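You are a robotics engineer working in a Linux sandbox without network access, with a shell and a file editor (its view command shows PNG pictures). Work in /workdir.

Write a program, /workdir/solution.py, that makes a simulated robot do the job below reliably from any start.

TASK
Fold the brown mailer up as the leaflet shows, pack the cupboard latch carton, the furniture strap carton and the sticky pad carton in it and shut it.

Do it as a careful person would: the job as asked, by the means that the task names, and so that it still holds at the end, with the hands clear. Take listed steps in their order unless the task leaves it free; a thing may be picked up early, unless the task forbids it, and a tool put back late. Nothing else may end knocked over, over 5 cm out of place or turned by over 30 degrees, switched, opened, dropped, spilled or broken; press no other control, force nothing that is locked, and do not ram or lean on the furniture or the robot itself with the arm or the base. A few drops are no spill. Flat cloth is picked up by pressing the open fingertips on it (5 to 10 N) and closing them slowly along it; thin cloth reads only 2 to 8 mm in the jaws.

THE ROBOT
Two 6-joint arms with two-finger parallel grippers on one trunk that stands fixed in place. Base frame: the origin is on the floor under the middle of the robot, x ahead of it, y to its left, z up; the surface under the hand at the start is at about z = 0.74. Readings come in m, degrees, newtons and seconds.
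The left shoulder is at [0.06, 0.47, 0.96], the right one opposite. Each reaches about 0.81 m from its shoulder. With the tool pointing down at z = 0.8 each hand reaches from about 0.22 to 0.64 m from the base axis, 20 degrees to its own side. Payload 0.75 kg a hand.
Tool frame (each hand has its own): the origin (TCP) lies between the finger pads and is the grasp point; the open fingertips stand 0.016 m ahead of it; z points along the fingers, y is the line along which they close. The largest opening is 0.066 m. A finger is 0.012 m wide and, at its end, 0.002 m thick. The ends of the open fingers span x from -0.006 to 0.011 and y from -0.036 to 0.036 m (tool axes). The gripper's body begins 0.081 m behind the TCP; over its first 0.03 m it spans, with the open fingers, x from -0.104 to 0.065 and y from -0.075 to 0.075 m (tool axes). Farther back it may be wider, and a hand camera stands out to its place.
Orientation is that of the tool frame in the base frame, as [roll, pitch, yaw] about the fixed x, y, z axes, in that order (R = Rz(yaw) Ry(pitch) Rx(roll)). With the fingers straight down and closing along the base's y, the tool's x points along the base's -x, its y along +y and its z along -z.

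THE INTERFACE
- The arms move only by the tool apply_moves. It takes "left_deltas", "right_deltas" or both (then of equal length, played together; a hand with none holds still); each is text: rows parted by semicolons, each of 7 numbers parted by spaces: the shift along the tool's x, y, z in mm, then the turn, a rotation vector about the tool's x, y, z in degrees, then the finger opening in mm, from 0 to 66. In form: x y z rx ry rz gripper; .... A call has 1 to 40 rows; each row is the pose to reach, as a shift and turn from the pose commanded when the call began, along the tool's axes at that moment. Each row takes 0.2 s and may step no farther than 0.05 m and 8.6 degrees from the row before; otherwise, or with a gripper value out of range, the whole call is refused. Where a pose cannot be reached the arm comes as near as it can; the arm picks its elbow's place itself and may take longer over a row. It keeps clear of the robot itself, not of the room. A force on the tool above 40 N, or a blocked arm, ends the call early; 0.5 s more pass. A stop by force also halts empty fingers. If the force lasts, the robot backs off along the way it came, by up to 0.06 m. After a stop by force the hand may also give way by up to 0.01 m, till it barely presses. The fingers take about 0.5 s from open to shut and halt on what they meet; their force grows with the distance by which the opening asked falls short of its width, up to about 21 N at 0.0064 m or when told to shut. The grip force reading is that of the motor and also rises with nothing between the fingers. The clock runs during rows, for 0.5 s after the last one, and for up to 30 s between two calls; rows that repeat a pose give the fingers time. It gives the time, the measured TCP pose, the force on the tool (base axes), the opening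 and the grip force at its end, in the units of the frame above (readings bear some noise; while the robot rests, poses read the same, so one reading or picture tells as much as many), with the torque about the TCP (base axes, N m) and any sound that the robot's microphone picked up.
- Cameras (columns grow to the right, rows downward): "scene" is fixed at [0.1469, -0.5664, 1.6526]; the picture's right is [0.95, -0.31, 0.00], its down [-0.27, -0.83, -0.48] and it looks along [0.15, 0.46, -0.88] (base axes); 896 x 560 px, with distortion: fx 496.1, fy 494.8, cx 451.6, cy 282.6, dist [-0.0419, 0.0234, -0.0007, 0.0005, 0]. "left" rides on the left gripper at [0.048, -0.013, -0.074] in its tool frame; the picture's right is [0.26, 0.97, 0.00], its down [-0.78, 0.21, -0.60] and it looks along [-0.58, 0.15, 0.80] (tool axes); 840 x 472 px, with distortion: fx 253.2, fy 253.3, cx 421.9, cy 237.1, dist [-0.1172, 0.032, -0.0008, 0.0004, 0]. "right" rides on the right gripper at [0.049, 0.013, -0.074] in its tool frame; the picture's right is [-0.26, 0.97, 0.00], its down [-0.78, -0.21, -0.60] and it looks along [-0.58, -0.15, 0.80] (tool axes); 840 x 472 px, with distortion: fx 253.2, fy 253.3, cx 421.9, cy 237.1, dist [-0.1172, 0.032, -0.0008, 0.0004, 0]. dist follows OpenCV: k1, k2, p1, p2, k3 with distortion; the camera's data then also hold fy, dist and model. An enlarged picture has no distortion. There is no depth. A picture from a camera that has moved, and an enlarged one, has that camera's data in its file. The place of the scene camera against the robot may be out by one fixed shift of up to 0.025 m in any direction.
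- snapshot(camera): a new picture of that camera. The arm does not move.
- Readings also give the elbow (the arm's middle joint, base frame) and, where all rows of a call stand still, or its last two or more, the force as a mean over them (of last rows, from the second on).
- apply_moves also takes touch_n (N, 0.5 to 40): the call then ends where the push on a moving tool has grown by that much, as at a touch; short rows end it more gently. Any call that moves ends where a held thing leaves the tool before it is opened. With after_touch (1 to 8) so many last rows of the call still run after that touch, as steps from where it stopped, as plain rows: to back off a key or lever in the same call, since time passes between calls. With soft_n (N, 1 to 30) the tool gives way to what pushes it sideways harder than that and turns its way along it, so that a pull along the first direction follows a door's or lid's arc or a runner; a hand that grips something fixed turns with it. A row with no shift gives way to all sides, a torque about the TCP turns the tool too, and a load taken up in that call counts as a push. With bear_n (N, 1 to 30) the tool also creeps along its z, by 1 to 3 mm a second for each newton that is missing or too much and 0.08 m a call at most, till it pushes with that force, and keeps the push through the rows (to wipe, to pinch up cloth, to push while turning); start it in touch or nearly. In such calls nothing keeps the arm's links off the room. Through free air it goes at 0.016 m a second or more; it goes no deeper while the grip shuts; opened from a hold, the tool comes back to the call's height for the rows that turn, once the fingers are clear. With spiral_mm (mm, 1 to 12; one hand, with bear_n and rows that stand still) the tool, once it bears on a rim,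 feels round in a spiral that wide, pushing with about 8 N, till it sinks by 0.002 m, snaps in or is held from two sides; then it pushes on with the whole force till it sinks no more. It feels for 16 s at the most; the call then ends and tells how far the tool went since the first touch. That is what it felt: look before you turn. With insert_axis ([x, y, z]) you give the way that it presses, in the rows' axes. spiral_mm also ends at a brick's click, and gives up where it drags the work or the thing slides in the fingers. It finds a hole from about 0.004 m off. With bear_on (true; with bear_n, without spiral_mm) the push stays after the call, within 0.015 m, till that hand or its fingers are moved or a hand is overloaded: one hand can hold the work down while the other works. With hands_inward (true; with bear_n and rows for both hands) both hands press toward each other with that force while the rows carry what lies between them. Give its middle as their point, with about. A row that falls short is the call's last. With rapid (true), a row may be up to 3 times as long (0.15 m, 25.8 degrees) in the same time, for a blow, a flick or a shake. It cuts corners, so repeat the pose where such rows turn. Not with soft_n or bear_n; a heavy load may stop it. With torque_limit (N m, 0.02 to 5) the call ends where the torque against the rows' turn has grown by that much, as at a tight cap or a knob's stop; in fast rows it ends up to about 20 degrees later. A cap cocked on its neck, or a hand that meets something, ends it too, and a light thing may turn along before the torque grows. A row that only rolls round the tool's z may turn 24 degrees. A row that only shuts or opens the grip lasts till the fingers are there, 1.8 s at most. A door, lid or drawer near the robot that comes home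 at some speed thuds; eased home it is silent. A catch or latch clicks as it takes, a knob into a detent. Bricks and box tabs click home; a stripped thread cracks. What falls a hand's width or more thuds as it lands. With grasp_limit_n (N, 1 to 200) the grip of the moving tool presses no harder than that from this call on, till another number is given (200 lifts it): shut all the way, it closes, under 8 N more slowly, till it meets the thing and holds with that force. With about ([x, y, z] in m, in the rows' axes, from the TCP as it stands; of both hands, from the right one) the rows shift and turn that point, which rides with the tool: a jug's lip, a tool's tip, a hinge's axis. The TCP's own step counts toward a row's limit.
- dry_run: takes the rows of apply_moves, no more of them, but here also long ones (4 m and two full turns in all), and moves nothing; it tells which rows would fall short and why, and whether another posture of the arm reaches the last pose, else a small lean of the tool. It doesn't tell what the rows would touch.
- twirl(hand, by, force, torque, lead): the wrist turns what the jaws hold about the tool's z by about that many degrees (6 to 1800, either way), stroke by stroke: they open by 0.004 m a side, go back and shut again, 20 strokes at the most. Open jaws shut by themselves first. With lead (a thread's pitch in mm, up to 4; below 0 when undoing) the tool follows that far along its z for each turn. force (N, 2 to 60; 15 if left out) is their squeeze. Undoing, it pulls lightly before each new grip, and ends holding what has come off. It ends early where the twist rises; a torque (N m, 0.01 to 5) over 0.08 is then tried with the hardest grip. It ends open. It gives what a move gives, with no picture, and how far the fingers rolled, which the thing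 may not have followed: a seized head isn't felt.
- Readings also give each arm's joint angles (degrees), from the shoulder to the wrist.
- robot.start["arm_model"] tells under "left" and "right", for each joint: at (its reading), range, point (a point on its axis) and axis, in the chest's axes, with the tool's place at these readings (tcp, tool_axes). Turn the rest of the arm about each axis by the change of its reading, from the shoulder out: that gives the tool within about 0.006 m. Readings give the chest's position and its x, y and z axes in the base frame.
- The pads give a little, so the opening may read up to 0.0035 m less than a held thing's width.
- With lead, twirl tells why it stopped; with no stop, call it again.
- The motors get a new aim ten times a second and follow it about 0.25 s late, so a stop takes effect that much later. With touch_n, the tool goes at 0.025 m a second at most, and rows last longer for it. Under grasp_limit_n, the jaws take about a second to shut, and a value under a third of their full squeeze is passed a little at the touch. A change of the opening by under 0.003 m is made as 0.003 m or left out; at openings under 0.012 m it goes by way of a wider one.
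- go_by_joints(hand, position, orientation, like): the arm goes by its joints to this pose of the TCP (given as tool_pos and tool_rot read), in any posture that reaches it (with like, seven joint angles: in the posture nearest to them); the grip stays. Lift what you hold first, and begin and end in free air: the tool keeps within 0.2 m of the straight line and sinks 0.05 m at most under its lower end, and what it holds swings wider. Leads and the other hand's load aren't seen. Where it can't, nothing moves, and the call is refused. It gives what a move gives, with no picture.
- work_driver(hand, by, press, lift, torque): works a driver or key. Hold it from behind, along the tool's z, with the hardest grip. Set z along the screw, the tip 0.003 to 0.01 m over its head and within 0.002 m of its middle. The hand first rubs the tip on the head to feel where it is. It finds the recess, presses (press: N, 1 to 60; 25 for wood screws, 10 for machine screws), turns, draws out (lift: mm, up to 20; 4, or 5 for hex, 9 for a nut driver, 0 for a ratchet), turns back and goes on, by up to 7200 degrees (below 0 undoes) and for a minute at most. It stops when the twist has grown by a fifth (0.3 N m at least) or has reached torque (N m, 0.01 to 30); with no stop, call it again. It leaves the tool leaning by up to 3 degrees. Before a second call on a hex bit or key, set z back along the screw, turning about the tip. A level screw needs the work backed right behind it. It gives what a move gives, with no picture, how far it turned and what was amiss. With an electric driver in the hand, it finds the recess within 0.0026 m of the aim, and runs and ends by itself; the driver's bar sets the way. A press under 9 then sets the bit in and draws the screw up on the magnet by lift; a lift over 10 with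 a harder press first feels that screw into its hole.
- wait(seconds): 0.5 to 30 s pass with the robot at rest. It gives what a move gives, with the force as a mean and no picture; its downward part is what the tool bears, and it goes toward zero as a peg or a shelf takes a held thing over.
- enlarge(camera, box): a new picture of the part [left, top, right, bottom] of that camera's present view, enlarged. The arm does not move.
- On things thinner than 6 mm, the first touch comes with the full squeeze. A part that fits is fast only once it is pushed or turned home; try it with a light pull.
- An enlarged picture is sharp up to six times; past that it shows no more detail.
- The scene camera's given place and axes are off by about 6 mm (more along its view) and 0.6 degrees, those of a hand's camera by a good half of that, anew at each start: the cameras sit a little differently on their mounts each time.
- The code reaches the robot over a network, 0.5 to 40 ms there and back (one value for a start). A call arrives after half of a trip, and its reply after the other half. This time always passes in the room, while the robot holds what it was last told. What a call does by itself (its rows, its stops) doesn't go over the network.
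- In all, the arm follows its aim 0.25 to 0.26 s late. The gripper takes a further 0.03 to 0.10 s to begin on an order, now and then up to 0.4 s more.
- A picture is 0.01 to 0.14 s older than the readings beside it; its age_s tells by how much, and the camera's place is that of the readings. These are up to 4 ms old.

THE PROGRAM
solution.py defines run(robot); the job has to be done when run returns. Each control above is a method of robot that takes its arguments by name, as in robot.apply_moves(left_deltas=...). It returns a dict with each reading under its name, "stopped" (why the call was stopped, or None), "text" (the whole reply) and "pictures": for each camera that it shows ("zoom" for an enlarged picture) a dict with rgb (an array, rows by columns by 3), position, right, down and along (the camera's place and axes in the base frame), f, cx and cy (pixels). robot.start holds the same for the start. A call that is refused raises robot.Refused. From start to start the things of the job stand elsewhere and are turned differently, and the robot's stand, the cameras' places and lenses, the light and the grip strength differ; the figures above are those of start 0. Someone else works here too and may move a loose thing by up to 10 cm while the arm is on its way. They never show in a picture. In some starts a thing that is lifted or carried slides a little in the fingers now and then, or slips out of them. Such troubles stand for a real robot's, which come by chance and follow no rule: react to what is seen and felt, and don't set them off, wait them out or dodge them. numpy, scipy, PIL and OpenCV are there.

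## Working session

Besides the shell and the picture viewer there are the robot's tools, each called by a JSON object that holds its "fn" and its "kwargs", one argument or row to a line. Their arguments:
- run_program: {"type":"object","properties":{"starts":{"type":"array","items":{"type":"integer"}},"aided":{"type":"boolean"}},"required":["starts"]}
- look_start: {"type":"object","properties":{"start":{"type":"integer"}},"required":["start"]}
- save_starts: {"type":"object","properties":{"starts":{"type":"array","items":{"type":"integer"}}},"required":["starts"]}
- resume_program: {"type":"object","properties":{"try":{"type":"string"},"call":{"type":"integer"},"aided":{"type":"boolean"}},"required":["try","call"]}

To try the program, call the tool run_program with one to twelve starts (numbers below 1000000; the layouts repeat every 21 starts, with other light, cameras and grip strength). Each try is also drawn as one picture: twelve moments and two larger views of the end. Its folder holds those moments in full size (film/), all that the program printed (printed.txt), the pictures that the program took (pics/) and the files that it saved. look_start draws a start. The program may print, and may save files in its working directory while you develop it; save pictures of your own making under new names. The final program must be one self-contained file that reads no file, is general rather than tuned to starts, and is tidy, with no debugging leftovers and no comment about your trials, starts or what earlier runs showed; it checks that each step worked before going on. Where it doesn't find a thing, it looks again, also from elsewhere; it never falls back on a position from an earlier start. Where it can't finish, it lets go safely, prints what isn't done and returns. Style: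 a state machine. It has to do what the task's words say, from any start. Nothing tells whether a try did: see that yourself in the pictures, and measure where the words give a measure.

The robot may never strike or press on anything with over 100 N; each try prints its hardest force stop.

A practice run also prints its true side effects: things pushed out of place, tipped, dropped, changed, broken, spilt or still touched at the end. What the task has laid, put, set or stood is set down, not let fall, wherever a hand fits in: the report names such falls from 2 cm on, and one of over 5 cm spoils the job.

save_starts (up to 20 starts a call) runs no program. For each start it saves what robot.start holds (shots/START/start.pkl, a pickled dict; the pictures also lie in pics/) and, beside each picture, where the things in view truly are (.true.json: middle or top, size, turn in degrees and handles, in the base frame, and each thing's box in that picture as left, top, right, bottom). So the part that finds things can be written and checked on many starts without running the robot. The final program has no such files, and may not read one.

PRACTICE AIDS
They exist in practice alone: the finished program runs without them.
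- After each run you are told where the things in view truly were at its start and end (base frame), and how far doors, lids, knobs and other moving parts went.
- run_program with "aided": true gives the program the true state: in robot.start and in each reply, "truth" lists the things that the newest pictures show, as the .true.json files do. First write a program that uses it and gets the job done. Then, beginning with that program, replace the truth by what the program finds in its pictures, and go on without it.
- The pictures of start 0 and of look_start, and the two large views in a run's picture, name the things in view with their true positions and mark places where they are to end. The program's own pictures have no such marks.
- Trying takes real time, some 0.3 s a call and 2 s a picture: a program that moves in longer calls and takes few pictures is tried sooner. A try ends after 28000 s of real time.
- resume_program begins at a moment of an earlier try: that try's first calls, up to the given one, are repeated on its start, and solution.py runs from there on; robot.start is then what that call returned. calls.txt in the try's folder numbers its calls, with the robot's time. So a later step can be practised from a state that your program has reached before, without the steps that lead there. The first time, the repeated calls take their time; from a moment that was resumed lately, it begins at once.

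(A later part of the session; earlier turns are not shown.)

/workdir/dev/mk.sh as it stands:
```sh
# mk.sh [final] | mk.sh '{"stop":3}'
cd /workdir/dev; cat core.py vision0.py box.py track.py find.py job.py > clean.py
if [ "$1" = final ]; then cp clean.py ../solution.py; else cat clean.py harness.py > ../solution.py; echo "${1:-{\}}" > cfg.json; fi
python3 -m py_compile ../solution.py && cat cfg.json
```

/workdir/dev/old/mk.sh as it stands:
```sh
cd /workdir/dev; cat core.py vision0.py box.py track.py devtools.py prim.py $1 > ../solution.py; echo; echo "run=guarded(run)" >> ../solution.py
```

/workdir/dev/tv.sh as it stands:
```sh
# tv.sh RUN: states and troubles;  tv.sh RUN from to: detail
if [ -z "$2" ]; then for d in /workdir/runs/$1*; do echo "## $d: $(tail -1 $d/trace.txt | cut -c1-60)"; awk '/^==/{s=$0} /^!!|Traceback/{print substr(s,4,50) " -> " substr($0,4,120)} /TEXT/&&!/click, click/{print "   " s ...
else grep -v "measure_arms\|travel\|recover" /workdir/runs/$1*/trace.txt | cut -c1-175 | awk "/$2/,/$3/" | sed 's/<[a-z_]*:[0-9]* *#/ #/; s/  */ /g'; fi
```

{"fn": "run_program", "kwargs": {
  "starts": [226,110,213,222,116,210],
  "aided": true
}}

```text
start 226: the program ran to its end; ended at 643 s after 421 calls; force stops 0; side effects: none; picture: runs/073_start226/film.png
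truly, at the start (base frame, m): brown mailer middle [0.314, -0.088, 0.741], turned -116.0 degrees; cupboard latch carton middle [0.433, 0.357, 0.748], turned 84.0 degrees; brown mailer inside top [0.318, -0.09, 0.743], turned -116.0 degrees; furniture strap carton middle [0.442, -0.423, 0.748], turned -180.0 degrees; sticky pad carton middle [0.514, -0.292, 0.75], turned -17.0 degrees; brown mailer left wall top middle [0.386, 0.061, 0.741], turned to 0.0 degrees (shut 90.0, open 0.0); brown mailer left outer wall middle [0.37, 0.027, 0.741], turned to -0.0 degrees (shut 90.0, open 0.0); brown mailer left front ear middle [0.283, 0.054, 0.741], turned to -0.0 degrees (shut 90.0, open 0.0); brown mailer left inner wall middle [0.402, 0.095, 0.741], turned to 0.0 degrees (shut 90.0, open 0.0); brown mailer right back ear middle [0.345, -0.231, 0.741], turned to 0.0 degrees (shut 90.0, open 0.0); brown mailer right lid wing middle [0.43, -0.264, 0.741], turned to 0.0 degrees (shut 90.0, open 0.0); brown mailer left back ear middle [0.445, -0.024, 0.741], turned to 0.0 degrees (shut 90.0, open 0.0); brown mailer right wall top middle [0.242, -0.238, 0.741], turned to 0.0 degrees (shut 90.0, open 0.0); brown mailer right inner wall middle [0.226, -0.271, 0.741], turned to 0.0 degrees (shut 90.0, open 0.0); brown mailer right outer wall middle [0.258, -0.204, 0.741], turned to -0.0 degrees (shut 90.0, open 0.0); brown mailer front wall middle [0.232, -0.049, 0.741], turned to 0.0 degrees (shut 90.0, open 0.0)
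truly, at the end (base frame, m): brown mailer middle [0.403, -0.002, 0.741], turned -91.0 degrees; cupboard latch carton middle [0.427, 0.36, 0.748], turned 0.0 degrees; brown mailer inside top [0.407, -0.002, 0.743], turned -91.0 degrees; furniture strap carton middle [0.442, -0.423, 0.748], turned -180.0 degrees; sticky pad carton middle [0.353, -0.359, 0.748], turned 0.0 degrees; brown mailer right lid wing middle [0.46, -0.111, 0.865], turned to 0.0 degrees (shut 90.0, open 0.0); brown mailer left lid wing middle [0.465, 0.104, 0.865], turned to -1.4 degrees (shut 90.0, open 0.0); brown mailer right wall top middle [0.401, -0.092, 0.81], turned to 93.3 degrees (shut 90.0, open 0.0); brown mailer left wall top middle [0.405, 0.088, 0.81], turned to 93.1 degrees (shut 90.0, open 0.0); brown mailer right outer wall middle [0.401, -0.096, 0.776], turned to 89.6 degrees (shut 90.0, open 0.0); brown mailer left outer wall middle [0.405, 0.091, 0.776], turned to 89.6 degrees (shut 90.0, open 0.0); brown mailer left front ear middle [0.373, 0.089, 0.775], turned to 89.5 degrees (shut 90.0, open 0.0); brown mailer right front ear middle [0.369, -0.092, 0.775], turned to 89.5 degrees (shut 90.0, open 0.0); brown mailer right inner wall middle [0.401, -0.088, 0.776], turned to 86.1 degrees (shut 90.0, open 0.0); brown mailer left inner wall middle [0.405, 0.084, 0.776], turned to 86.3 degrees (shut 90.0, open 0.0); brown mailer right back ear middle [0.433, -0.093, 0.775], turned to 89.5 degrees (shut 90.0, open 0.0)
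truly, parts that move: brown mailer left wall top turns from 90 (shut) to 0 (open) degrees: 0 at the start, -0.1 to 100.1 on the way, 93.1 at the end; brown mailer left outer wall turns from 90 (shut) to 0 (open) degrees: -0 at the start, -0 to 90.4 on the way, 89.6 at the end; brown mailer left front ear turns from 90 (shut) to 0 (open) degrees: -0 at the start, -50.8 to 172 on the way, 89.5 at the end; brown mailer left inner wall turns from 90 (shut) to 0 (open) degrees: 0 at the start, 0 to 109.5 on the way, 86.3 at the end; brown mailer right back ear turns from 90 (shut) to 0 (open) degrees: 0 at the start, -10.3 to 172 on the way, 89.5 at the end; brown mailer right lid wing turns from 90 (shut) to 0 (open) degrees: 0 at the start, 0 to 0 on the way, 0 at the end; brown mailer left back ear turns from 90 (shut) to 0 (open) degrees: 0 at the start, -62.7 to 172 on the way, 89.5 at the end; brown mailer right wall top turns from 90 (shut) to 0 (open) degrees: 0 at the start, -0.2 to 98.4 on the way, 93.3 at the end
stopped before fold the tuck flap

start 110: the program ran to its end; ended at 694 s after 447 calls; force stops 0; side effects: none; picture: runs/073_start110/film.png
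truly, at the start (base frame, m): brown mailer middle [0.313, 0.041, 0.741], turned -128.0 degrees; cupboard latch carton middle [0.341, 0.345, 0.748], turned -118.0 degrees; brown mailer inside top [0.316, 0.039, 0.743], turned -128.0 degrees; furniture strap carton middle [0.294, -0.305, 0.748], turned 155.0 degrees; sticky pad carton middle [0.515, -0.247, 0.748], turned -71.0 degrees; brown mailer right lid wing middle [0.388, -0.155, 0.741], turned to 0.0 degrees (shut 90.0, open 0.0); brown mailer right back ear middle [0.312, -0.105, 0.741], turned to 0.0 degrees (shut 90.0, open 0.0); brown mailer lid middle [0.455, -0.07, 0.741], turned to -0.0 degrees (shut 90.0, open 0.0); brown mailer left outer wall middle [0.392, 0.142, 0.741], turned to -0.0 degrees (shut 90.0, open 0.0); brown mailer left front ear middle [0.314, 0.187, 0.741], turned to -0.0 degrees (shut 90.0, open 0.0); brown mailer front wall middle [0.242, 0.097, 0.741], turned to 0.0 degrees (shut 90.0, open 0.0); brown mailer tuck flap middle [0.522, -0.123, 0.741], turned to -0.0 degrees (shut 90.0, open 0.0); brown mailer left wall top middle [0.416, 0.172, 0.741], turned to 0.0 degrees (shut 90.0, open 0.0); brown mailer left back ear middle [0.455, 0.076, 0.741], turned to 0.0 degrees (shut 90.0, open 0.0); brown mailer back wall middle [0.385, -0.015, 0.741], turned to -0.0 degrees (shut 90.0, open 0.0); brown mailer right wall top middle [0.21, -0.089, 0.741], turned to 0.0 degrees (shut 90.0, open 0.0)
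truly, at the end (base frame, m): brown mailer middle [0.392, 0.004, 0.741], turned -90.0 degrees; cupboard latch carton middle [0.344, 0.363, 0.748], turned 180.0 degrees; brown mailer inside top [0.396, 0.004, 0.743], turned -90.0 degrees; furniture strap carton middle [0.301, -0.358, 0.748], turned -180.0 degrees; sticky pad carton middle [0.509, -0.356, 0.748], turned 0.0 degrees; brown mailer right lid wing middle [0.451, -0.104, 0.865], turned to 0.0 degrees (shut 90.0, open 0.0); brown mailer left lid wing middle [0.452, 0.111, 0.865], turned to -1.5 degrees (shut 90.0, open 0.0); brown mailer right wall top middle [0.391, -0.086, 0.811], turned to 89.5 degrees (shut 90.0, open 0.0); brown mailer left wall top middle [0.392, 0.094, 0.81], turned to 93.5 degrees (shut 90.0, open 0.0); brown mailer right outer wall middle [0.391, -0.09, 0.776], turned to 89.6 degrees (shut 90.0, open 0.0); brown mailer left outer wall middle [0.392, 0.097, 0.776], turned to 89.6 degrees (shut 90.0, open 0.0); brown mailer right front ear middle [0.36, -0.086, 0.775], turned to 89.5 degrees (shut 90.0, open 0.0); brown mailer right inner wall middle [0.391, -0.082, 0.777], turned to 89.9 degrees (shut 90.0, open 0.0); brown mailer left front ear middle [0.361, 0.094, 0.775], turned to 89.5 degrees (shut 90.0, open 0.0); brown mailer right back ear middle [0.423, -0.086, 0.775], turned to 89.5 degrees (shut 90.0, open 0.0); brown mailer left inner wall middle [0.392, 0.09, 0.776], turned to 85.9 degrees (shut 90.0, open 0.0)
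truly, parts that move: brown mailer right lid wing turns from 90 (shut) to 0 (open) degrees: 0 at the start, 0 to 0 on the way, 0 at the end; brown mailer right back ear turns from 90 (shut) to 0 (open) degrees: 0 at the start, -11.2 to 172 on the way, 89.5 at the end; brown mailer lid turns from 90 (shut) to 0 (open) degrees: -0 at the start, -10.1 to 0.8 on the way, -1.4 at the end; brown mailer left outer wall turns from 90 (shut) to 0 (open) degrees: -0 at the start, -0 to 90.4 on the way, 89.6 at the end; brown mailer left front ear turns from 90 (shut) to 0 (open) degrees: -0 at the start, -51.8 to 172 on the way, 89.5 at the end; brown mailer front wall turns from 90 (shut) to 0 (open) degrees: 0 at the start, 0 to 146.5 on the way, 90.1 at the end; brown mailer tuck flap turns from 90 (shut) to 0 (open) degrees: -0 at the start, -0 to -0 on the way, 0 at the end; brown mailer left wall top turns from 90 (shut) to 0 (open) degrees: 0 at the start, -0.1 to 98.7 on the way, 93.5 at the end
stopped before fold the tuck flap

start 213: the program ran to its end; ended at 709 s after 450 calls; force stops 0; side effects: none; picture: runs/073_start213/film.png
truly, at the start (base frame, m): brown mailer middle [0.341, -0.025, 0.741], turned -116.0 degrees; cupboard latch carton middle [0.358, 0.362, 0.748], turned 123.0 degrees; brown mailer inside top [0.345, -0.027, 0.743], turned -116.0 degrees; furniture strap carton middle [0.34, -0.331, 0.748], turned -56.0 degrees; sticky pad carton middle [0.497, -0.289, 0.748], turned -96.0 degrees; brown mailer right lid wing middle [0.455, -0.201, 0.741], turned to 0.0 degrees (shut 90.0, open 0.0); brown mailer right back ear middle [0.371, -0.168, 0.741], turned to 0.0 degrees (shut 90.0, open 0.0); brown mailer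 left front ear middle [0.312, 0.118, 0.741], turned to -0.0 degrees (shut 90.0, open 0.0); brown mailer left outer wall middle [0.398, 0.09, 0.741], turned to -0.0 degrees (shut 90.0, open 0.0); brown mailer right inner wall middle [0.251, -0.207, 0.741], turned to 0.0 degrees (shut 90.0, open 0.0); brown mailer right wall top middle [0.268, -0.174, 0.741], turned to 0.0 degrees (shut 90.0, open 0.0); brown mailer left wall top middle [0.415, 0.124, 0.741], turned to 0.0 degrees (shut 90.0, open 0.0); brown mailer right outer wall middle [0.284, -0.14, 0.741], turned to -0.0 degrees (shut 90.0, open 0.0); brown mailer left inner wall middle [0.431, 0.157, 0.741], turned to 0.0 degrees (shut 90.0, open 0.0); brown mailer lid middle [0.503, -0.105, 0.741], turned to -0.0 degrees (shut 90.0, open 0.0); brown mailer front wall middle [0.26, 0.015, 0.741], turned to 0.0 degrees (shut 90.0, open 0.0)
truly, at the end (base frame, m): brown mailer middle [0.405, -0.001, 0.741], turned -92.0 degrees; cupboard latch carton middle [0.352, 0.358, 0.748], turned 179.0 degrees; brown mailer inside top [0.409, -0.001, 0.743], turned -92.0 degrees; furniture strap carton middle [0.334, -0.359, 0.748], turned -1.0 degrees; sticky pad carton middle [0.499, -0.359, 0.748], turned 180.0 degrees; brown mailer right lid wing middle [0.462, -0.11, 0.865], turned to 0.0 degrees (shut 90.0, open 0.0); brown mailer left lid wing middle [0.468, 0.105, 0.865], turned to -1.4 degrees (shut 90.0, open 0.0); brown mailer left wall top middle [0.408, 0.089, 0.81], turned to 93.6 degrees (shut 90.0, open 0.0); brown mailer right wall top middle [0.403, -0.091, 0.811], turned to 90.4 degrees (shut 90.0, open 0.0); brown mailer left outer wall middle [0.408, 0.093, 0.776], turned to 89.6 degrees (shut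 90.0, open 0.0); brown mailer right outer wall middle [0.403, -0.094, 0.776], turned to 89.6 degrees (shut 90.0, open 0.0); brown mailer left front ear middle [0.376, 0.09, 0.775], turned to 89.5 degrees (shut 90.0, open 0.0); brown mailer left inner wall middle [0.408, 0.086, 0.776], turned to 85.8 degrees (shut 90.0, open 0.0); brown mailer right front ear middle [0.371, -0.09, 0.775], turned to 89.5 degrees (shut 90.0, open 0.0); brown mailer right inner wall middle [0.403, -0.087, 0.777], turned to 89.0 degrees (shut 90.0, open 0.0); brown mailer left back ear middle [0.439, 0.088, 0.775], turned to 89.5 degrees (shut 90.0, open 0.0)
truly, parts that move: brown mailer right lid wing turns from 90 (shut) to 0 (open) degrees: 0 at the start, 0 to 0 on the way, 0 at the end; brown mailer right back ear turns from 90 (shut) to 0 (open) degrees: 0 at the start, -11.7 to 172 on the way, 89.5 at the end; brown mailer left front ear turns from 90 (shut) to 0 (open) degrees: -0 at the start, -52.1 to 172 on the way, 89.5 at the end; brown mailer left outer wall turns from 90 (shut) to 0 (open) degrees: -0 at the start, -0 to 90.4 on the way, 89.6 at the end; brown mailer right inner wall turns from 90 (shut) to 0 (open) degrees: 0 at the start, 0 to 110.4 on the way, 89 at the end; brown mailer right wall top turns from 90 (shut) to 0 (open) degrees: 0 at the start, -1.7 to 98.6 on the way, 90.4 at the end; brown mailer left wall top turns from 90 (shut) to 0 (open) degrees: 0 at the start, -0.1 to 100.4 on the way, 93.6 at the end; brown mailer right outer wall turns from 90 (shut) to 0 (open) degrees: -0 at the start, -5.6 to 90.4 on the way, 89.6 at the end
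clear the table: a move ended early: stopped in row 2 (right hand): the held thing left the tool; the commanded pose is now the measured one
letting go: the right hand does not hold the furniture strap carton
stopped before fold the tuck flap

start 222: the program ran to its end; ended at 679 s after 436 calls; force stops 0; side effects: none; picture: runs/073_start222/film.png
truly, at the start (base frame, m): brown mailer middle [0.324, -0.059, 0.742], turned -61.0 degrees; cupboard latch carton middle [0.29, 0.308, 0.748], turned 138.0 degrees; brown mailer inside top [0.328, -0.057, 0.743], turned -61.0 degrees; furniture strap carton middle [0.458, -0.244, 0.751], turned -105.0 degrees; sticky pad carton middle [0.317, -0.347, 0.748], turned -7.0 degrees; brown mailer left back ear middle [0.345, 0.086, 0.741], turned to 0.0 degrees (shut 90.0, open 0.0); brown mailer back wall middle [0.403, -0.014, 0.741], turned to 0.0 degrees (shut 90.0, open 0.0); brown mailer left outer wall middle [0.261, 0.053, 0.742], turned to -0.0 degrees (shut 90.0, open 0.0); brown mailer left lid wing middle [0.428, 0.124, 0.741], turned to 0.0 degrees (shut 90.0, open 0.0); brown mailer left wall top middle [0.242, 0.086, 0.741], turned to 0.0 degrees (shut 90.0, open 0.0); brown mailer lid middle [0.481, 0.03, 0.741], turned to -0.0 degrees (shut 90.0, open 0.0); brown mailer left inner wall middle [0.224, 0.118, 0.741], turned to 0.0 degrees (shut 90.0, open 0.0); brown mailer left front ear middle [0.189, -0.003, 0.742], turned to -0.0 degrees (shut 90.0, open 0.0); brown mailer right inner wall middle [0.424, -0.235, 0.741], turned to 0.0 degrees (shut 90.0, open 0.0); brown mailer right front ear middle [0.303, -0.203, 0.742], turned to -0.0 degrees (shut 90.0, open 0.0);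 brown mailer front wall middle [0.245, -0.103, 0.742], turned to -0.0 degrees (shut 90.0, open 0.0)
truly, at the end (base frame, m): brown mailer middle [0.405, 0.0, 0.741], turned -91.0 degrees; cupboard latch carton middle [0.293, 0.361, 0.748], turned -180.0 degrees; brown mailer inside top [0.409, 0.0, 0.743], turned -91.0 degrees; furniture strap carton middle [0.462, -0.361, 0.748], turned -180.0 degrees; sticky pad carton middle [0.317, -0.347, 0.748], turned -7.0 degrees; brown mailer right lid wing middle [0.462, -0.109, 0.865], turned to 0.0 degrees (shut 90.0, open 0.0); brown mailer left lid wing middle [0.467, 0.106, 0.865], turned to -1.4 degrees (shut 90.0, open 0.0); brown mailer right wall top middle [0.403, -0.09, 0.81], turned to 93.7 degrees (shut 90.0, open 0.0); brown mailer left wall top middle [0.407, 0.09, 0.81], turned to 93.5 degrees (shut 90.0, open 0.0); brown mailer right outer wall middle [0.403, -0.093, 0.776], turned to 89.6 degrees (shut 90.0, open 0.0); brown mailer left outer wall middle [0.407, 0.094, 0.776], turned to 89.6 degrees (shut 90.0, open 0.0); brown mailer right front ear middle [0.371, -0.089, 0.775], turned to 89.5 degrees (shut 90.0, open 0.0); brown mailer right inner wall middle [0.403, -0.086, 0.776], turned to 85.7 degrees (shut 90.0, open 0.0); brown mailer left front ear middle [0.375, 0.091, 0.775], turned to 89.5 degrees (shut 90.0, open 0.0); brown mailer right back ear middle [0.435, -0.091, 0.775], turned to 89.5 degrees (shut 90.0, open 0.0); brown mailer left inner wall middle [0.407, 0.086, 0.776], turned to 85.9 degrees (shut 90.0, open 0.0)
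truly, parts that move: brown mailer left back ear turns from 90 (shut) to 0 (open) degrees: 0 at the start, -63.1 to 172 on the way, 89.5 at the end; brown mailer back wall turns from 90 (shut) to 0 (open) degrees: 0 at the start, 0 to 142.5 on the way, 89.1 at the end; brown mailer left outer wall turns from 90 (shut) to 0 (open) degrees: -0 at the start, -0 to 90.4 on the way, 89.6 at the end; brown mailer left lid wing turns from 90 (shut) to 0 (open) degrees: 0 at the start, -5.5 to 1.4 on the way, -1.4 at the end; brown mailer left wall top turns from 90 (shut) to 0 (open) degrees: 0 at the start, -0.3 to 100 on the way, 93.5 at the end; brown mailer lid turns from 90 (shut) to 0 (open) degrees: -0 at the start, -7.2 to -0 on the way, -1.3 at the end; brown mailer left inner wall turns from 90 (shut) to 0 (open) degrees: 0 at the start, 0 to 109.4 on the way, 85.9 at the end; brown mailer left front ear turns from 90 (shut) to 0 (open) degrees: -0 at the start, -51.6 to 172 on the way, 89.5 at the end
stopped before fold the tuck flap

start 116: the program ran to its end; ended at 725 s after 477 calls; force stops 0; side effects: none; picture: runs/073_start116/film.png
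truly, at the start (base frame, m): brown mailer middle [0.251, 0.015, 0.741], turned -69.0 degrees; cupboard latch carton middle [0.46, 0.358, 0.748], turned 158.0 degrees; brown mailer inside top [0.255, 0.017, 0.743], turned -69.0 degrees; furniture strap carton middle [0.441, -0.231, 0.748], turned 2.0 degrees; sticky pad carton middle [0.332, -0.33, 0.748], turned 31.0 degrees; brown mailer back wall middle [0.337, 0.048, 0.741], turned to -0.0 degrees (shut 90.0, open 0.0); brown mailer lid middle [0.42, 0.079, 0.741], turned to -0.0 degrees (shut 90.0, open 0.0); brown mailer left back ear middle [0.295, 0.155, 0.741], turned to 0.0 degrees (shut 90.0, open 0.0); brown mailer left lid wing middle [0.382, 0.18, 0.741], turned to 0.0 degrees (shut 90.0, open 0.0); brown mailer right inner wall middle [0.323, -0.175, 0.741], turned to 0.0 degrees (shut 90.0, open 0.0); brown mailer left outer wall middle [0.206, 0.135, 0.741], turned to -0.0 degrees (shut 90.0, open 0.0); brown mailer right wall top middle [0.31, -0.14, 0.741], turned to 0.0 degrees (shut 90.0, open 0.0); brown mailer right back ear middle [0.376, -0.061, 0.741], turned to 0.0 degrees (shut 90.0, open 0.0); brown mailer right lid wing middle [0.458, -0.022, 0.741], turned to 0.0 degrees (shut 90.0, open 0.0); brown mailer tuck flap middle [0.5, 0.109, 0.741], turned to -0.0 degrees (shut 90.0, open 0.0); brown mailer left wall top middle [0.193, 0.171, 0.741], turned to 0.0 degrees (shut 90.0, open 0.0)
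truly, at the end (base frame, m): brown mailer middle [0.409, -0.002, 0.741], turned -91.0 degrees; cupboard latch carton middle [0.458, 0.365, 0.748], turned -180.0 degrees; furniture strap carton middle [0.449, -0.357, 0.748], turned 1.0 degrees; sticky pad carton middle [0.329, -0.354, 0.748], turned 0.0 degrees; brown mailer left lid wing middle [0.471, 0.104, 0.865], turned to -1.4 degrees (shut 90.0, open 0.0); brown mailer right lid wing middle [0.465, -0.111, 0.865], turned to 0.0 degrees (shut 90.0, open 0.0); brown mailer left wall top middle [0.411, 0.088, 0.81], turned to 93.3 degrees (shut 90.0, open 0.0); brown mailer right wall top middle [0.407, -0.092, 0.81], turned to 93.3 degrees (shut 90.0, open 0.0); brown mailer left outer wall middle [0.411, 0.092, 0.776], turned to 89.6 degrees (shut 90.0, open 0.0); brown mailer left front ear middle [0.379, 0.089, 0.775], turned to 89.5 degrees (shut 90.0, open 0.0); brown mailer left inner wall middle [0.411, 0.085, 0.776], turned to 86.1 degrees (shut 90.0, open 0.0); brown mailer right outer wall middle [0.406, -0.095, 0.776], turned to 89.6 degrees (shut 90.0, open 0.0); brown mailer left back ear middle [0.443, 0.088, 0.775], turned to 89.5 degrees (shut 90.0, open 0.0); brown mailer right front ear middle [0.375, -0.091, 0.775], turned to 89.5 degrees (shut 90.0, open 0.0); brown mailer right inner wall middle [0.407, -0.088, 0.776], turned to 86.1 degrees (shut 90.0, open 0.0); brown mailer right back ear middle [0.438, -0.093, 0.775], turned to 89.5 degrees (shut 90.0, open 0.0)
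truly, parts that move: brown mailer back wall turns from 90 (shut) to 0 (open) degrees: -0 at the start, -0 to 144 on the way, 89.4 at the end; brown mailer lid turns from 90 (shut) to 0 (open) degrees: -0 at the start, -9 to 0.6 on the way, -1.3 at the end; brown mailer left back ear turns from 90 (shut) to 0 (open) degrees: 0 at the start, -61.8 to 172 on the way, 89.5 at the end; brown mailer left lid wing turns from 90 (shut) to 0 (open) degrees: 0 at the start, -5.5 to 0.3 on the way, -1.4 at the end; brown mailer right inner wall turns from 90 (shut) to 0 (open) degrees: 0 at the start, 0 to 108.9 on the way, 86.1 at the end; brown mailer left outer wall turns from 90 (shut) to 0 (open) degrees: -0 at the start, -0 to 90.4 on the way, 89.6 at the end; brown mailer right wall top turns from 90 (shut) to 0 (open) degrees: 0 at the start, -0.1 to 100 on the way, 93.3 at the end; brown mailer right back ear turns from 90 (shut) to 0 (open) degrees: 0 at the start, -12.4 to 172 on the way, 89.5 at the end
fold the back wall: the left back ear did not come up
stopped before fold the tuck flap

start 210: the program ran to its end; ended at 654 s after 428 calls; force stops 0; side effects: none; picture: runs/073_start210/film.png
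truly, at the start (base frame, m): brown mailer middle [0.301, -0.075, 0.741], turned -75.0 degrees; cupboard latch carton middle [0.304, 0.376, 0.748], turned 76.0 degrees; brown mailer inside top [0.305, -0.074, 0.743], turned -75.0 degrees; furniture strap carton middle [0.282, -0.457, 0.748], turned 139.0 degrees; sticky pad carton middle [0.483, -0.263, 0.748], turned 124.0 degrees; brown mailer left back ear middle [0.359, 0.059, 0.741], turned to 0.0 degrees (shut 90.0, open 0.0); brown mailer left outer wall middle [0.269, 0.048, 0.741], turned to -0.0 degrees (shut 90.0, open 0.0); brown mailer left wall top middle [0.259, 0.085, 0.741], turned to 0.0 degrees (shut 90.0, open 0.0); brown mailer left lid wing middle [0.448, 0.075, 0.741], turned to 0.0 degrees (shut 90.0, open 0.0); brown mailer left inner wall middle [0.249, 0.121, 0.741], turned to 0.0 degrees (shut 90.0, open 0.0); brown mailer right inner wall middle [0.354, -0.272, 0.741], turned to 0.0 degrees (shut 90.0, open 0.0); brown mailer back wall middle [0.39, -0.052, 0.741], turned to -0.0 degrees (shut 90.0, open 0.0); brown mailer right wall top middle [0.344, -0.236, 0.741], turned to 0.0 degrees (shut 90.0, open 0.0); brown mailer lid middle [0.476, -0.029, 0.741], turned to -0.0 degrees (shut 90.0, open 0.0); brown mailer left front ear middle [0.185, 0.013, 0.741], turned to -0.0 degrees (shut 90.0, open 0.0); brown mailer right outer wall middle [0.334, -0.199, 0.741], turned to -0.0 degrees (shut 90.0, open 0.0)
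truly, at the end (base frame, m): brown mailer middle [0.409, -0.003, 0.741], turned -92.0 degrees; cupboard latch carton middle [0.306, 0.359, 0.748], turned -1.0 degrees; brown mailer inside top [0.413, -0.003, 0.743], turned -92.0 degrees; furniture strap carton middle [0.282, -0.457, 0.748], turned 139.0 degrees; sticky pad carton middle [0.487, -0.359, 0.748], turned 180.0 degrees; brown mailer right lid wing middle [0.464, -0.113, 0.865], turned to 0.0 degrees (shut 90.0, open 0.0); brown mailer left lid wing middle [0.472, 0.102, 0.865], turned to -1.4 degrees (shut 90.0, open 0.0); brown mailer left wall top middle [0.412, 0.087, 0.81], turned to 93.1 degrees (shut 90.0, open 0.0); brown mailer right wall top middle [0.405, -0.093, 0.81], turned to 93.5 degrees (shut 90.0, open 0.0); brown mailer left outer wall middle [0.412, 0.091, 0.776], turned to 89.6 degrees (shut 90.0, open 0.0); brown mailer left front ear middle [0.38, 0.088, 0.775], turned to 89.5 degrees (shut 90.0, open 0.0); brown mailer right outer wall middle [0.405, -0.096, 0.776], turned to 89.6 degrees (shut 90.0, open 0.0); brown mailer left inner wall middle [0.411, 0.083, 0.776], turned to 86.3 degrees (shut 90.0, open 0.0); brown mailer right front ear middle [0.374, -0.092, 0.775], turned to 89.5 degrees (shut 90.0, open 0.0); brown mailer left back ear middle [0.443, 0.086, 0.775], turned to 89.5 degrees (shut 90.0, open 0.0); brown mailer right inner wall middle [0.406, -0.089, 0.776], turned to 85.9 degrees (shut 90.0, open 0.0)
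truly, parts that move: brown mailer left back ear turns from 90 (shut) to 0 (open) degrees: 0 at the start, -62.8 to 172 on the way, 89.5 at the end; brown mailer left outer wall turns from 90 (shut) to 0 (open) degrees: -0 at the start, -0 to 90.4 on the way, 89.6 at the end; brown mailer left wall top turns from 90 (shut) to 0 (open) degrees: 0 at the start, -0.1 to 100.5 on the way, 93.1 at the end; brown mailer left lid wing turns from 90 (shut) to 0 (open) degrees: 0 at the start, -5 to 0.1 on the way, -1.4 at the end; brown mailer left inner wall turns from 90 (shut) to 0 (open) degrees: 0 at the start, 0 to 110.2 on the way, 86.3 at the end; brown mailer right inner wall turns from 90 (shut) to 0 (open) degrees: 0 at the start, 0 to 110.4 on the way, 85.9 at the end; brown mailer back wall turns from 90 (shut) to 0 (open) degrees: -0 at the start, -0 to 144.4 on the way, 89.3 at the end; brown mailer right wall top turns from 90 (shut) to 0 (open) degrees: 0 at the start, -0.2 to 99.1 on the way, 93.5 at the end
stopped before fold the tuck flap
```

```bash
cd /workdir/dev && sh mk.sh final >/dev/null; grep -l "outer wall stands" /workdir/runs/*/printed.txt; echo; sh tv.sh 073; for d in /workdir/runs/073*; do echo "# $d"; grep "raise_side" $d/trace.txt | grep -v lift_edge | cut -c1-190 | sed 's/<[a-z_]*:[0-9]* *#/ #/; s/  */ /g'; done; ls /workdir/runs/072_start213 /workdir/runs/072_start213/pics | head -20
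```

```text
/workdir/runs/059_start2/printed.txt
/workdir/runs/060_start2/printed.txt
/workdir/runs/061_start5/printed.txt
/workdir/runs/071_start110/printed.txt
/workdir/runs/072_start213/printed.txt
/workdir/runs/072_start222/printed.txt

## /workdir/runs/073_start110: == end t693 real762
   fold the right side  c stopped in row 8 (right hand): the held thing left the tool; the commanded pose is now the measured one
   fold the right side  c stopped in row 7 (right hand): the held thing left the tool; the commanded pose is now the measured one
## /workdir/runs/073_start116: == end t725 real799
fold the back wall  ck03_152.pkl t198 real158 ->  the left back ear did not come up
## /workdir/runs/073_start210: == end t654 real738
   fold the right side  c stopped in row 8 (right hand): the held thing left the tool; the commanded pose is now the measured one
   fold the left side  ck stopped in row 8 (left hand): the held thing left the tool; the commanded pose is now the measured one
## /workdir/runs/073_start213: == end t709 real773
   clear the table  ck01_ stopped in row 2 (right hand): the held thing left the tool; the commanded pose is now the measured one
clear the table  ck01_39.pkl t47 real38 ->  a move ended early: stopped in row 2 (right hand): the held thing left the tool; the commanded pose is now the measured
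   fold the right side  c stopped in row 8 (right hand): the held thing left the tool; the commanded pose is now the measured one
   fold the left side  ck stopped in row 8 (left hand): the held thing left the tool; the commanded pose is now the measured one
## /workdir/runs/073_start222: == end t679 real760
   fold the left side  ck stopped in row 8 (left hand): the held thing left the tool; the commanded pose is now the measured one
## /workdir/runs/073_start226: == end t643 real708
   fold the right side  c stopped in row 8 (right hand): the held thing left the tool; the commanded pose is now the measured one
   fold the left side  ck stopped in row 8 (left hand): the held thing left the tool; the commanded pose is now the measured one
# /workdir/runs/073_start110
 raise_side:13 #356 r tip [ -3.9 -232.3 24.2] err [-0.9 -0.1 0. ] F [2 0 3] w40.0
 raise_side:15 #357 r tip [ -1.8 -141.9 121.9] err [ 1.2 -1.1 0.5] F [ 0 -1 -3] w40.0
 raise_side:16 #358 r tip [ -2.2 -249.9 105.6] err [0.8 0.1 0.6] F [1 0 2] w40.0
 LOOK raise_side:18<side:16 p91 [386.5 -5.8] -0.6 208/341 208/341 | dB 3.5 -3.8 0.4 z0 t0 lid=3(-10) llw=0(-9) rwt=9(3) riw=11(17) (0s)
 raise_side:13 #419 l tip [ -1.8 229.6 18. ] err [ 1.2 -3.4 2.5] F [ 1 -1 2] w39.8
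 raise_side:15 #421 l tip [ -1.1 149.4 116.2] err [ 1.9 3.7 -2.5] F [ 0 0 -4] w40.0
 raise_side:16 #422 l tip [ -2.7 252.7 103.3] err [ 0.3 2.7 -1.7] F [ 5 -1 -3] w39.8
 LOOK raise_side:18<side:16 p101 [396.1 5.3] -0.7 193/313 163/322 | dB 4.1 2.3 0.3 z1 t0 lwt=9(2) liw=3(12) (0s)
# /workdir/runs/073_start116
 raise_side:13 #389 r tip [ -2.6 -231.3 26.2] err [0.4 0.8 1. ] F [1 1 3] w40.0
 raise_side:15 #390 r tip [ -2.7 -142.1 120.7] err [ 0.3 -1.9 -1. ] F [ 1 -1 -3] w40.0
 raise_side:16 #391 r tip [ -2.8 -250.7 104.7] err [ 0.2 -0.7 -0.3] F [1 0 2] w40.0
 LOOK raise_side:18<side:16 p99 [388. -9.5] -0.7 222/344 220/344 | dB -8.0 -2.5 0.3 z1 t0 lid=-0(-7) rwt=9(5) riw=10(16) (0s)
 raise_side:13 #449 l tip [ -1.8 231.6 24. ] err [ 1.2 -0.9 1.4] F [0 0 2] w40.4
 raise_side:15 #451 l tip [ -3.6 144.6 119.9] err [-0.6 2.9 -1. ] F [ 0 1 -3] w40.4
 raise_side:16 #452 l tip [ -3.4 249.9 105.5] err [-0.4 -0.1 0.5] F [1 0 1] w40.4
 LOOK raise_side:18<side:16 p109 [402.1 -7.5] 0.9 192/359 201/368 200/367 223/357 | dB -3.9 -8.5 0.9 z1 t0 lwt=8(15) liw=-4(2) (1s)
# /workdir/runs/073_start210
 raise_side:13 #336 r tip [ -0.2 -233. 24.6] err [ 2.8 -0.7 1. ] F [1 1 2] w40.1
 raise_side:15 #338 r tip [ -4.8 -143.2 119.1] err [-1.8 -2.1 -2.1] F [ 0 0 -4] w40.1
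 raise_side:16 #339 r tip [ -4.3 -249.3 103.4] err [-1.3 0.7 -1.6] F [0 0 2] w40.1
 LOOK raise_side:18<side:16 p86 [392.2 -7.3] 2.2 204/332 204/332 | dB -3.8 0.7 0.2 z1 t0 rwt=9(4) riw=9(17) (0s)
 raise_side:13 #398 l tip [ -3.9 230.9 23.6] err [-0.9 -1.3 -0.3] F [0 0 2] w39.9
 raise_side:15 #401 l tip [ -1.6 145.1 120.8] err [ 1.4 4.2 -0.6] F [-1 2 -3] w39.9
 raise_side:16 #402 l tip [ -1.2 252.1 106.9] err [1.8 2.1 1.9] F [ 0 -1 2] w39.9
 LOOK raise_side:18<side:16 p96 [405.8 -5. ] 0.5 217/306 217/306 | dB 0.8 -4.0 1.5 z1 t0 lwt=11(13) liw=-4(5) (0s)
# /workdir/runs/073_start213
 raise_side:13 #361 r tip [ -2.7 -233.2 21.4] err [ 0.3 -0.4 2.1] F [1 1 2] w39.7
 raise_side:15 #363 r tip [ -2.1 -145.3 117.4] err [ 0.9 -1.7 -2.5] F [ 0 -1 -5] w39.7
 raise_side:16 #364 r tip [ -1.8 -249.1 106.1] err [1.2 0.9 1.1] F [ 5 2 -2] w39.7
 LOOK raise_side:18<side:16 p91 [392.4 -4.8] -1.0 228/345 227/345 | dB -2.6 0.2 0.0 z0 t0 rwt=9(0) riw=8(17) (0s)
 raise_side:13 #420 l tip [ -1.6 231.1 25.2] err [ 1.4 -1.2 2.1] F [ 1 -1 2] w40.0
 raise_side:15 #423 l tip [ -1.2 144.2 119.4] err [ 1.8 2.9 -1.7] F [-1 1 -4] w40.0
 raise_side:16 #424 l tip [ -0.7 250.8 106.2] err [2.3 0.8 1.2] F [ 0 -1 0] w40.0
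 LOOK raise_side:18<side:16 p101 [403. -1.5] 0.4 217/292 219/292 | dB -0.0 -2.5 1.4 z1 t0 lwt=11(14) liw=-2(3) (0s)
# /workdir/runs/073_start222
 raise_side:13 #351 r tip [ -2.9 -233.8 29.1] err [ 0.1 -1.8 3.9] F [0 0 2] w40.0
 raise_side:15 #354 r tip [ -1.4 -142.8 118.8] err [ 1.6 -2.6 -2.9] F [ 1 0 -4] w40.0
 raise_side:16 #355 r tip [ -2.8 -250.9 103.6] err [ 0.2 -0.9 -1.4] F [1 1 1] w40.0
 LOOK raise_side:18<side:16 p90 [397. -4.5] 4.9 200/333 199/333 | dB -7.0 -1.5 -0.1 z1 t0 rwt=9(7) riw=10(13) (0s)
 raise_side:13 #410 l tip [ -2.7 233.7 20.1] err [ 0.3 1.2 -1.2] F [ 1 -1 2] w39.6
 raise_side:15 #413 l tip [ -2.8 144.2 119.3] err [ 0.2 1.8 -1.3] F [ 0 0 -4] w40.0
 raise_side:16 #414 l tip [ -2.8 251.5 104.6] err [ 0.2 1.5 -0.4] F [ 3 -1 0] w39.6
 LOOK raise_side:18<side:16 p100 [399. 3.] 0.1 231/359 226/360 | dB -5.0 3.0 1.1 z1 t0 lwt=9(13) liw=2(5) (0s)
# /workdir/runs/073_start226
 raise_side:13 #339 r tip [ -1.4 -231.5 23.2] err [ 1.6 0.8 -0.5] F [1 0 2] w39.6
 raise_side:15 #341 r tip [ -3.5 -143.2 119.9] err [-0.5 -2.1 -1.3] F [ 1 -1 -4] w39.8
 raise_side:16 #342 r tip [ -1.8 -250.8 103.9] err [ 1.2 -0.8 -1.1] F [2 0 2] w39.6
 LOOK raise_side:18<side:16 p90 [392. -8.6] 3.3 203/336 203/336 | dB -2.0 -1.6 0.3 z1 t0 rwt=9(3) riw=11(16) (0s)
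 raise_side:13 #397 l tip [ -2.5 232.4 24.5] err [ 0.5 0.3 -0.4] F [1 0 2] w40.4
 raise_side:15 #398 l tip [ -3.8 142.2 121.3] err [-0.8 1.9 -0.3] F [ 0 0 -4] w40.6
 raise_side:16 #399 l tip [ -3.1 250.8 105.2] err [-0.1 0.8 0.2] F [ 0 -1 2] w40.4
 LOOK raise_side:18<side:16 p100 [401. -0.5] 0.4 221/338 222/337 | dB 0.0 0.5 0.4 z0 t0 lwt=10(14) liw=1(3) (0s)
/workdir/runs/072_start213:
calls.txt
film
film.png
pics
printed.txt
solution.py

/workdir/runs/072_start213/pics:
000_left.json
000_left.png
000_right.json
000_right.png
000_scene.json
000_scene.png
005_left.json
005_left.png
006_right.json
006_right.png
007_scene.json
```

```bash
cd /workdir/runs/072_start213; cat printed.txt; head -c 600 calls.txt; echo; wc -l calls.txt; grep -n "go_by_joints" calls.txt | cut -c1-80; ls pics/*.png | xargs -n1 basename | awk -F_ '$1>370 && $1<470' | tr '\n' ' '
```

```text
fold the left side: the left outer wall stands at -1 degrees
the mailer is folded, packed and shut
1 1.4 s go_by_joints
2 2.4 s go_by_joints
3 3.4 s apply_moves
4 4.4 s wait
5 4.4 s snapshot
6 4.5 s snapshot
7 4.5 s snapshot
8 7.4 s apply_moves
9 8.4 s wait
10 8.4 s snapshot
11 10.6 s apply_moves
12 11.6 s wait
13 11.6 s snapshot
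14 15.5 s apply_moves
15 16.5 s wait
16 16.5 s snapshot
17 18.5 s apply_moves
18 19.5 s wait
19 19.5 s snapshot
20 21.6 s apply_moves
21 22.7 s wait
22 22.7 s snapshot
23 25.7 s apply_moves
24 28.3 s apply_moves
25 29.3 s wait
26 29.3 s snapshot
27 31.5 s apply_moves
28 32.5 s wait
29 32.5 s snapshot
30 36.3 s apply_moves
31 37.3 s wait
32 37.3 s snapshot
33 39.4 s
700 calls.txt
1:1 1.4 s go_by_joints
2:2 2.4 s go_by_joints
420:420 644.2 s go_by_joints
423:423 653.3 s go_by_joints
373_left.png 374_right.png 390_right.png 396_right.png 425_left.png 426_right.png 429_left.png 430_right.png 437_left.png 438_right.png 441_left.png 442_right.png 459_left.png 464_left.png 
```

```bash
cd /workdir/dev; for r in 073_start110 073_start213 073_start222 073_start226 073_start116 073_start210; do echo "# $r"; awk '/== fold the left side/,/roll_side/' /workdir/runs/$r/trace.txt | grep "lift_edge" | tail -2 | cut -c1-190 | sed 's/<[a-z_]*:[0-9]* *#/ #/; s/  */ /g'; done; sh tv.sh 073_start110 "== fold the left side" "roll_side"
```

```text
# 073_start110
 lift_edge:18 #416 l tip [ -2.7 213.4 81.2] err [ 0.3 -0.1 0. ] F [ 4 -3 -3] w49.2
 LOOK lift_edge:20<raise_side:11 p100 [396.2 2.1] -0.4 150/216 145/216 | dB 4.2 -0.9 0.6 z1 t0 lwt=9(-0) liw=1(10) (0s)
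# 073_start213
 lift_edge:18 #417 l tip [ -0.4 213.9 82.8] err [2.6 0.4 1.7] F [ 4 -2 -4] w49.0
 LOOK lift_edge:20<raise_side:11 p100 [400.2 1.9] -0.2 150/198 151/198 | dB -2.8 1.9 -0.2 z1 t0 lwt=12(13) liw=2(2) (0s)
# 073_start222
 lift_edge:18 #407 l tip [ -3.3 212.8 79.6] err [-0.3 -0.7 -1.6] F [ 3 -2 -3] w50.3
 LOOK lift_edge:20<raise_side:11 p99 [396.7 1.3] -0.5 164/239 163/238 | dB -6.3 1.3 0.5 z1 t0 lwt=10(11) liw=4(3) (0s)
# 073_start226
 lift_edge:18 #394 l tip [ -2.8 213.5 82.5] err [ 0.2 -0. 1.4] F [ 4 -2 -4] w49.2
 LOOK lift_edge:20<raise_side:11 p99 [397.9 1.2] -0.2 162/235 162/235 | dB -3.1 3.2 -0.2 z1 t0 lwt=11(13) liw=5(2) (0s)
# 073_start116
 lift_edge:18 #446 l tip [ -1.9 213.6 81.4] err [1.1 0.1 0.3] F [ 5 -3 -4] w49.2
 LOOK lift_edge:20<raise_side:11 p108 [397.7 -0.5] -0.1 165/247 163/249 | dB -8.3 -0.5 -0.1 z1 t0 lwt=10(13) liw=4(1) (0s)
# 073_start210
 lift_edge:18 #395 l tip [ -1.9 212.7 82.9] err [ 1.1 -0.9 1.8] F [ 6 -2 -2] w49.0
 LOOK lift_edge:20<raise_side:11 p95 [402.2 -0.2] -0.2 162/208 163/208 | dB -2.8 0.8 0.8 z1 t0 lwt=13(12) liw=3(3) (0s)
== fold the left side ck08_389.pkl t597 real627
 hold_side:5 #390 r tip [-42.6 -89.6 110.1] err [-0.3 0.4 0.1] F [-3 -5 -1] w66.0
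 LOOK hold_side:6<side:13 p95 [392.8 -2.6] -2.6 313/605 364/625 | dB 3.8 -2.6 0.4 z0 t0 (0s)
 hold_side:7 #394 r tip [-19.3 -89. 53.2] err [2.7 1. 1.2] F [-3 -5 1] w40.0
 hold_side:8 #395 r tip [-17.6 -86.5 53.3] err [4.4 3.5 1.3] F [1 2 3] w8.5
 hold_side:10 #396 r tip [-10.3 -85.4 53.3] err [0.6 2.6 1.3] F [-2 -5 1] w8.5
 bear_down:2 #397 r tip [-20.8 -87.2 53.3] err [1.2 2.8 1.3] F [ 0 -1 16] w8.5
 bear_down:5 #398 r tip [-20.6 -87.3 53.4] err [1.4 2.7 1.4] F [-1 -1 24] w8.5
 LOOK side:14 p97 [396.4 1.6] 0.2 290/525 289/525 | dB 4.4 -1.4 0.2 z1 t0 (0s)
 lift_edge:2 #402 l tip [ -1.1 214.4 54.6] err [ 1.9 -2.4 4.6] F [-4 2 2] w51.5
 LOOK lift_edge:3<raise_side:11 p99 [395.7 2.3] -0.3 175/236 177/236 | dB 3.7 -0.7 -0.3 z1 t0 (0s)
 lift_edge:12 #406 l tip [ -2.7 215.3 14.2] err [ 0.3 -0.8 0.7] F [1 0 3] w51.5
 lift_edge:14 #408 l tip [ -3.4 216.2 4. ] err [-0.4 0.2 0.5] F [ 1 1 12] w51.5
 lift_edge:15 #409 l tip [ -2.7 210.2 3.8] err [0.3 0.2 0.3] F [-4 8 3] w50.4
 lift_edge:17 #410 l tip [ -2.1 209.3 18.4] err [ 0.9 -0. 0.4] F [ 4 4 -3] w50.6
 lift_edge:17 #411 l tip [ -2.2 206.7 31.2] err [ 0.8 -0. 0.2] F [ 6 4 -1] w50.4
 lift_edge:17 #412 l tip [ -2.2 202.1 43.1] err [ 0.8 -0.1 -0.3] F [ 4 3 -1] w50.4
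 lift_edge:17 #413 l tip [ -2.5 195.7 55.2] err [ 0.5 -0.3 0.4] F [ 7 2 -1] w49.9
 lift_edge:17 #414 l tip [ -4.1 187.7 64.2] err [-1.1 -0.6 -0.5] F [ 4 -2 -3] w49.2
 lift_edge:17 #415 l tip [ -8.9 175.9 69.2] err [-5.9 -3.4 -4. ] F [ 5 -2 -3] w49.2
 lift_edge:18 #416 l tip [ -2.7 213.4 81.2] err [ 0.3 -0.1 0. ] F [ 4 -3 -3] w49.2
 LOOK lift_edge:20<raise_side:11 p100 [396.2 2.1] -0.4 150/216 145/216 | dB 4.2 -0.9 0.6 z1 t0 lwt=9(-0) liw=1(10) (0s)
 raise_side:13 #419 l tip [ -1.8 229.6 18. ] err [ 1.2 -3.4 2.5] F [ 1 -1 2] w39.8
 raise_side:15 #421 l tip [ -1.1 149.4 116.2] err [ 1.9 3.7 -2.5] F [ 0 0 -4] w40.0
 raise_side:16 #422 l tip [ -2.7 252.7 103.3] err [ 0.3 2.7 -1.7] F [ 5 -1 -3] w39.8
 LOOK raise_side:18<side:16 p101 [396.1 5.3] -0.7 193/313 163/322 | dB 4.1 2.3 0.3 z1 t0 lwt=9(2) liw=3(12) (0s)
 roll_side:22 #425 l tip [ -3.2 253.4 72.5] err [-0.2 -0. -2.9] F [ 2 -1 1] w0.0
```

```bash
cd /workdir/runs/072_start213; sed -n 370,445p calls.txt | awk '{printf "%s:%s:%s ", $1,$2,substr($4,1,5)}'; echo; ls pics/*.png | wc -l; grep -c snapshot calls.txt;  ls pics/*.png | xargs -n1 basename | tr '\n' ' '
```

```text
370:565.0:apply 371:567.1:apply 372:569.9:apply 373:572.4:apply 374:576.4:apply 375:580.3:apply 376:583.6:apply 377:590.0:apply 378:591.0:wait 379:591.0:snaps 380:591.1:snaps 381:595.4:apply 382:596.4:wait 383:596.4:snaps 384:596.5:snaps 385:598.2:apply 386:599.7:apply 387:600.5:apply 388:601.9:apply 389:603.0:apply 390:604.0:wait 391:604.0:snaps 392:604.1:snaps 393:608.6:apply 394:609.6:wait 395:609.7:snaps 396:609.8:snaps 397:611.2:apply 398:611.9:apply 399:612.6:apply 400:613.4:apply 401:614.1:apply 402:615.9:apply 403:617.4:apply 404:618.5:apply 405:619.6:apply 406:620.8:apply 407:621.9:apply 408:623.0:apply 409:624.2:apply 410:626.1:apply 411:627.1:wait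 412:627.2:snaps 413:628.8:apply 414:634.0:apply 415:636.4:apply 416:637.4:wait 417:637.4:snaps 418:639.7:apply 419:643.5:apply 420:644.2:go_by 421:648.2:apply 422:652.6:apply 423:653.3:go_by 424:654.4:wait 425:654.4:snaps 426:654.5:snaps 427:660.0:apply 428:661.0:wait 429:661.0:snaps 430:661.1:snaps 431:662.8:apply 432:664.3:apply 433:665.0:apply 434:666.4:apply 435:667.5:apply 436:668.5:wait 437:668.5:snaps 438:668.6:snaps 439:672.5:apply 440:673.5:wait 441:673.6:snaps 442:673.7:snaps 443:674.8:apply 444:675.5:apply 445:676.3:apply 
158
155
000_left.png 000_right.png 000_scene.png 005_left.png 006_right.png 007_scene.png 010_left.png 014_left.png 018_left.png 021_left.png 025_left.png 030_right.png 033_right.png 037_right.png 040_right.png 044_right.png 049_left.png 050_right.png 053_left.png 068_right.png 083_right.png 100_left.png 101_right.png 104_left.png 105_right.png 113_left.png 114_right.png 118_left.png 119_right.png 122_left.png 123_right.png 124_left.png 125_right.png 129_left.png 132_left.png 135_left.png 139_left.png 142_left.png 146_left.png 150_right.png 154_right.png 157_right.png 160_right.png 164_right.png 167_right.png 171_left.png 172_right.png 175_left.png 176_right.png 183_left.png 184_right.png 200_left.png 213_left.png 214_right.png 229_left.png 230_right.png 231_left.png 232_right.png 235_left.png 236_right.png 243_left.png 244_right.png 258_left.png 279_left.png 280_right.png 281_left.png 282_right.png 285_left.png 286_right.png 292_left.png 293_right.png 309_left.png 310_right.png 311_left.png 313_right.png 316_left.png 317_right.png 322_left.png 323_right.png 340_left.png 341_right.png 344_left.png 345_right.png 357_left.png 358_right.png 368_left.png 369_right.png 373_left.png 374_right.png 390_right.png 396_right.png 425_left.png 426_right.png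 429_left.png 430_right.png 437_left.png 438_right.png 441_left.png 442_right.png 459_left.png 464_left.png 472_left.png 473_right.png 477_left.png 478_right.png 485_left.png 486_right.png 489_left.png 490_right.png 506_left.png 514_left.png 544_left.png 545_right.png 546_left.png 547_right.png 550_left.png 551_right.png 559_left.png 560_right.png 571_left.png 572_right.png 575_left.png 576_right.png 583_left.png 584_right.png 598_left.png 599_right.png 602_left.png 603_right.png 610_left.png 611_right.png 625_left.png 626_right.png 629_left.png 632_left.png 633_right.png 636_left.png 637_right.png 640_left.png 649_left.png 650_right.png 663_left.png 667_right.png 678_left.png 679_right.png 691_right.png 695_right.png 705_left.png 706_right.png 717_right.png 720_left.png 721_right.png 724_left.png 725_right.png 740_left.png 741_right.png 756_left.png 757_right.png 
```

```bash
cd /workdir/dev; cat > fp.py <<'E'
import sys, glob, os, cv2, numpy as np
def pics(run):
    d = glob.glob('/workdir/runs/%s*' % run)[0]
    calls = [l.split() for l in open(d + '/calls.txt')]
    snaps = [int(c[0]) for c in calls if c[3] in ('snapshot', 'enlarge')]
    files = sorted(glob.glob(d + '/pics/*.png'))[3:]
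    return calls, dict(zip(snaps, files))
if __name__ == '__main__':
    ims = []
    for run in sys.argv[1:]:
        run, k, n = run.split(':')
        calls, P = pics(run)
        gos = [int(c[0]) for c in calls if c[3] == 'go_by_joints'][2::2]
        at = gos[int(k)]
        for c in [c for c in P if c < at][-int(n):]:
            im = cv2.imread(P[c]); cv2.putText(im, '%s call %d' % (run, c), (5, 20), 0, .7, (0, 255, 255), 2); ims.append(im)
        print(run, gos)
    while len(ims) % 2: ims.append(ims[0] * 0)
    cv2.imwrite('/workdir/v/a.png', np.vstack([np.hstack(ims[i:i + 2]) for i in range(0, len(ims), 2)]))
E
cat ../runs/071_start110/printed.txt ../runs/072_start222/printed.txt; python3 fp.py 072_start213:0:2 071_start110:0:2 072_start222:2:2
```

```text
fold the left side: the left outer wall stands at 4 degrees
fold the left side: a move ended early: stopped in row 5 (left hand): the force on the tool passed its limit at 40 N (the readings are from after the stop); the commanded pose is now the measured one
the mailer is folded, packed and shut
fold the back wall: the left back ear did not come up
fold the back wall: the back wall stands at 112 degrees
fold the left side: the left outer wall stands at 3 degrees
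shut the lid: the tuck flap stands at 63 degrees
shut the lid: the tuck flap stands at 62 degrees
the mailer is folded, packed and shut
072_start213 [420]
071_start110 [428, 454]
072_start222 [172, 232, 452, 689, 721]
```

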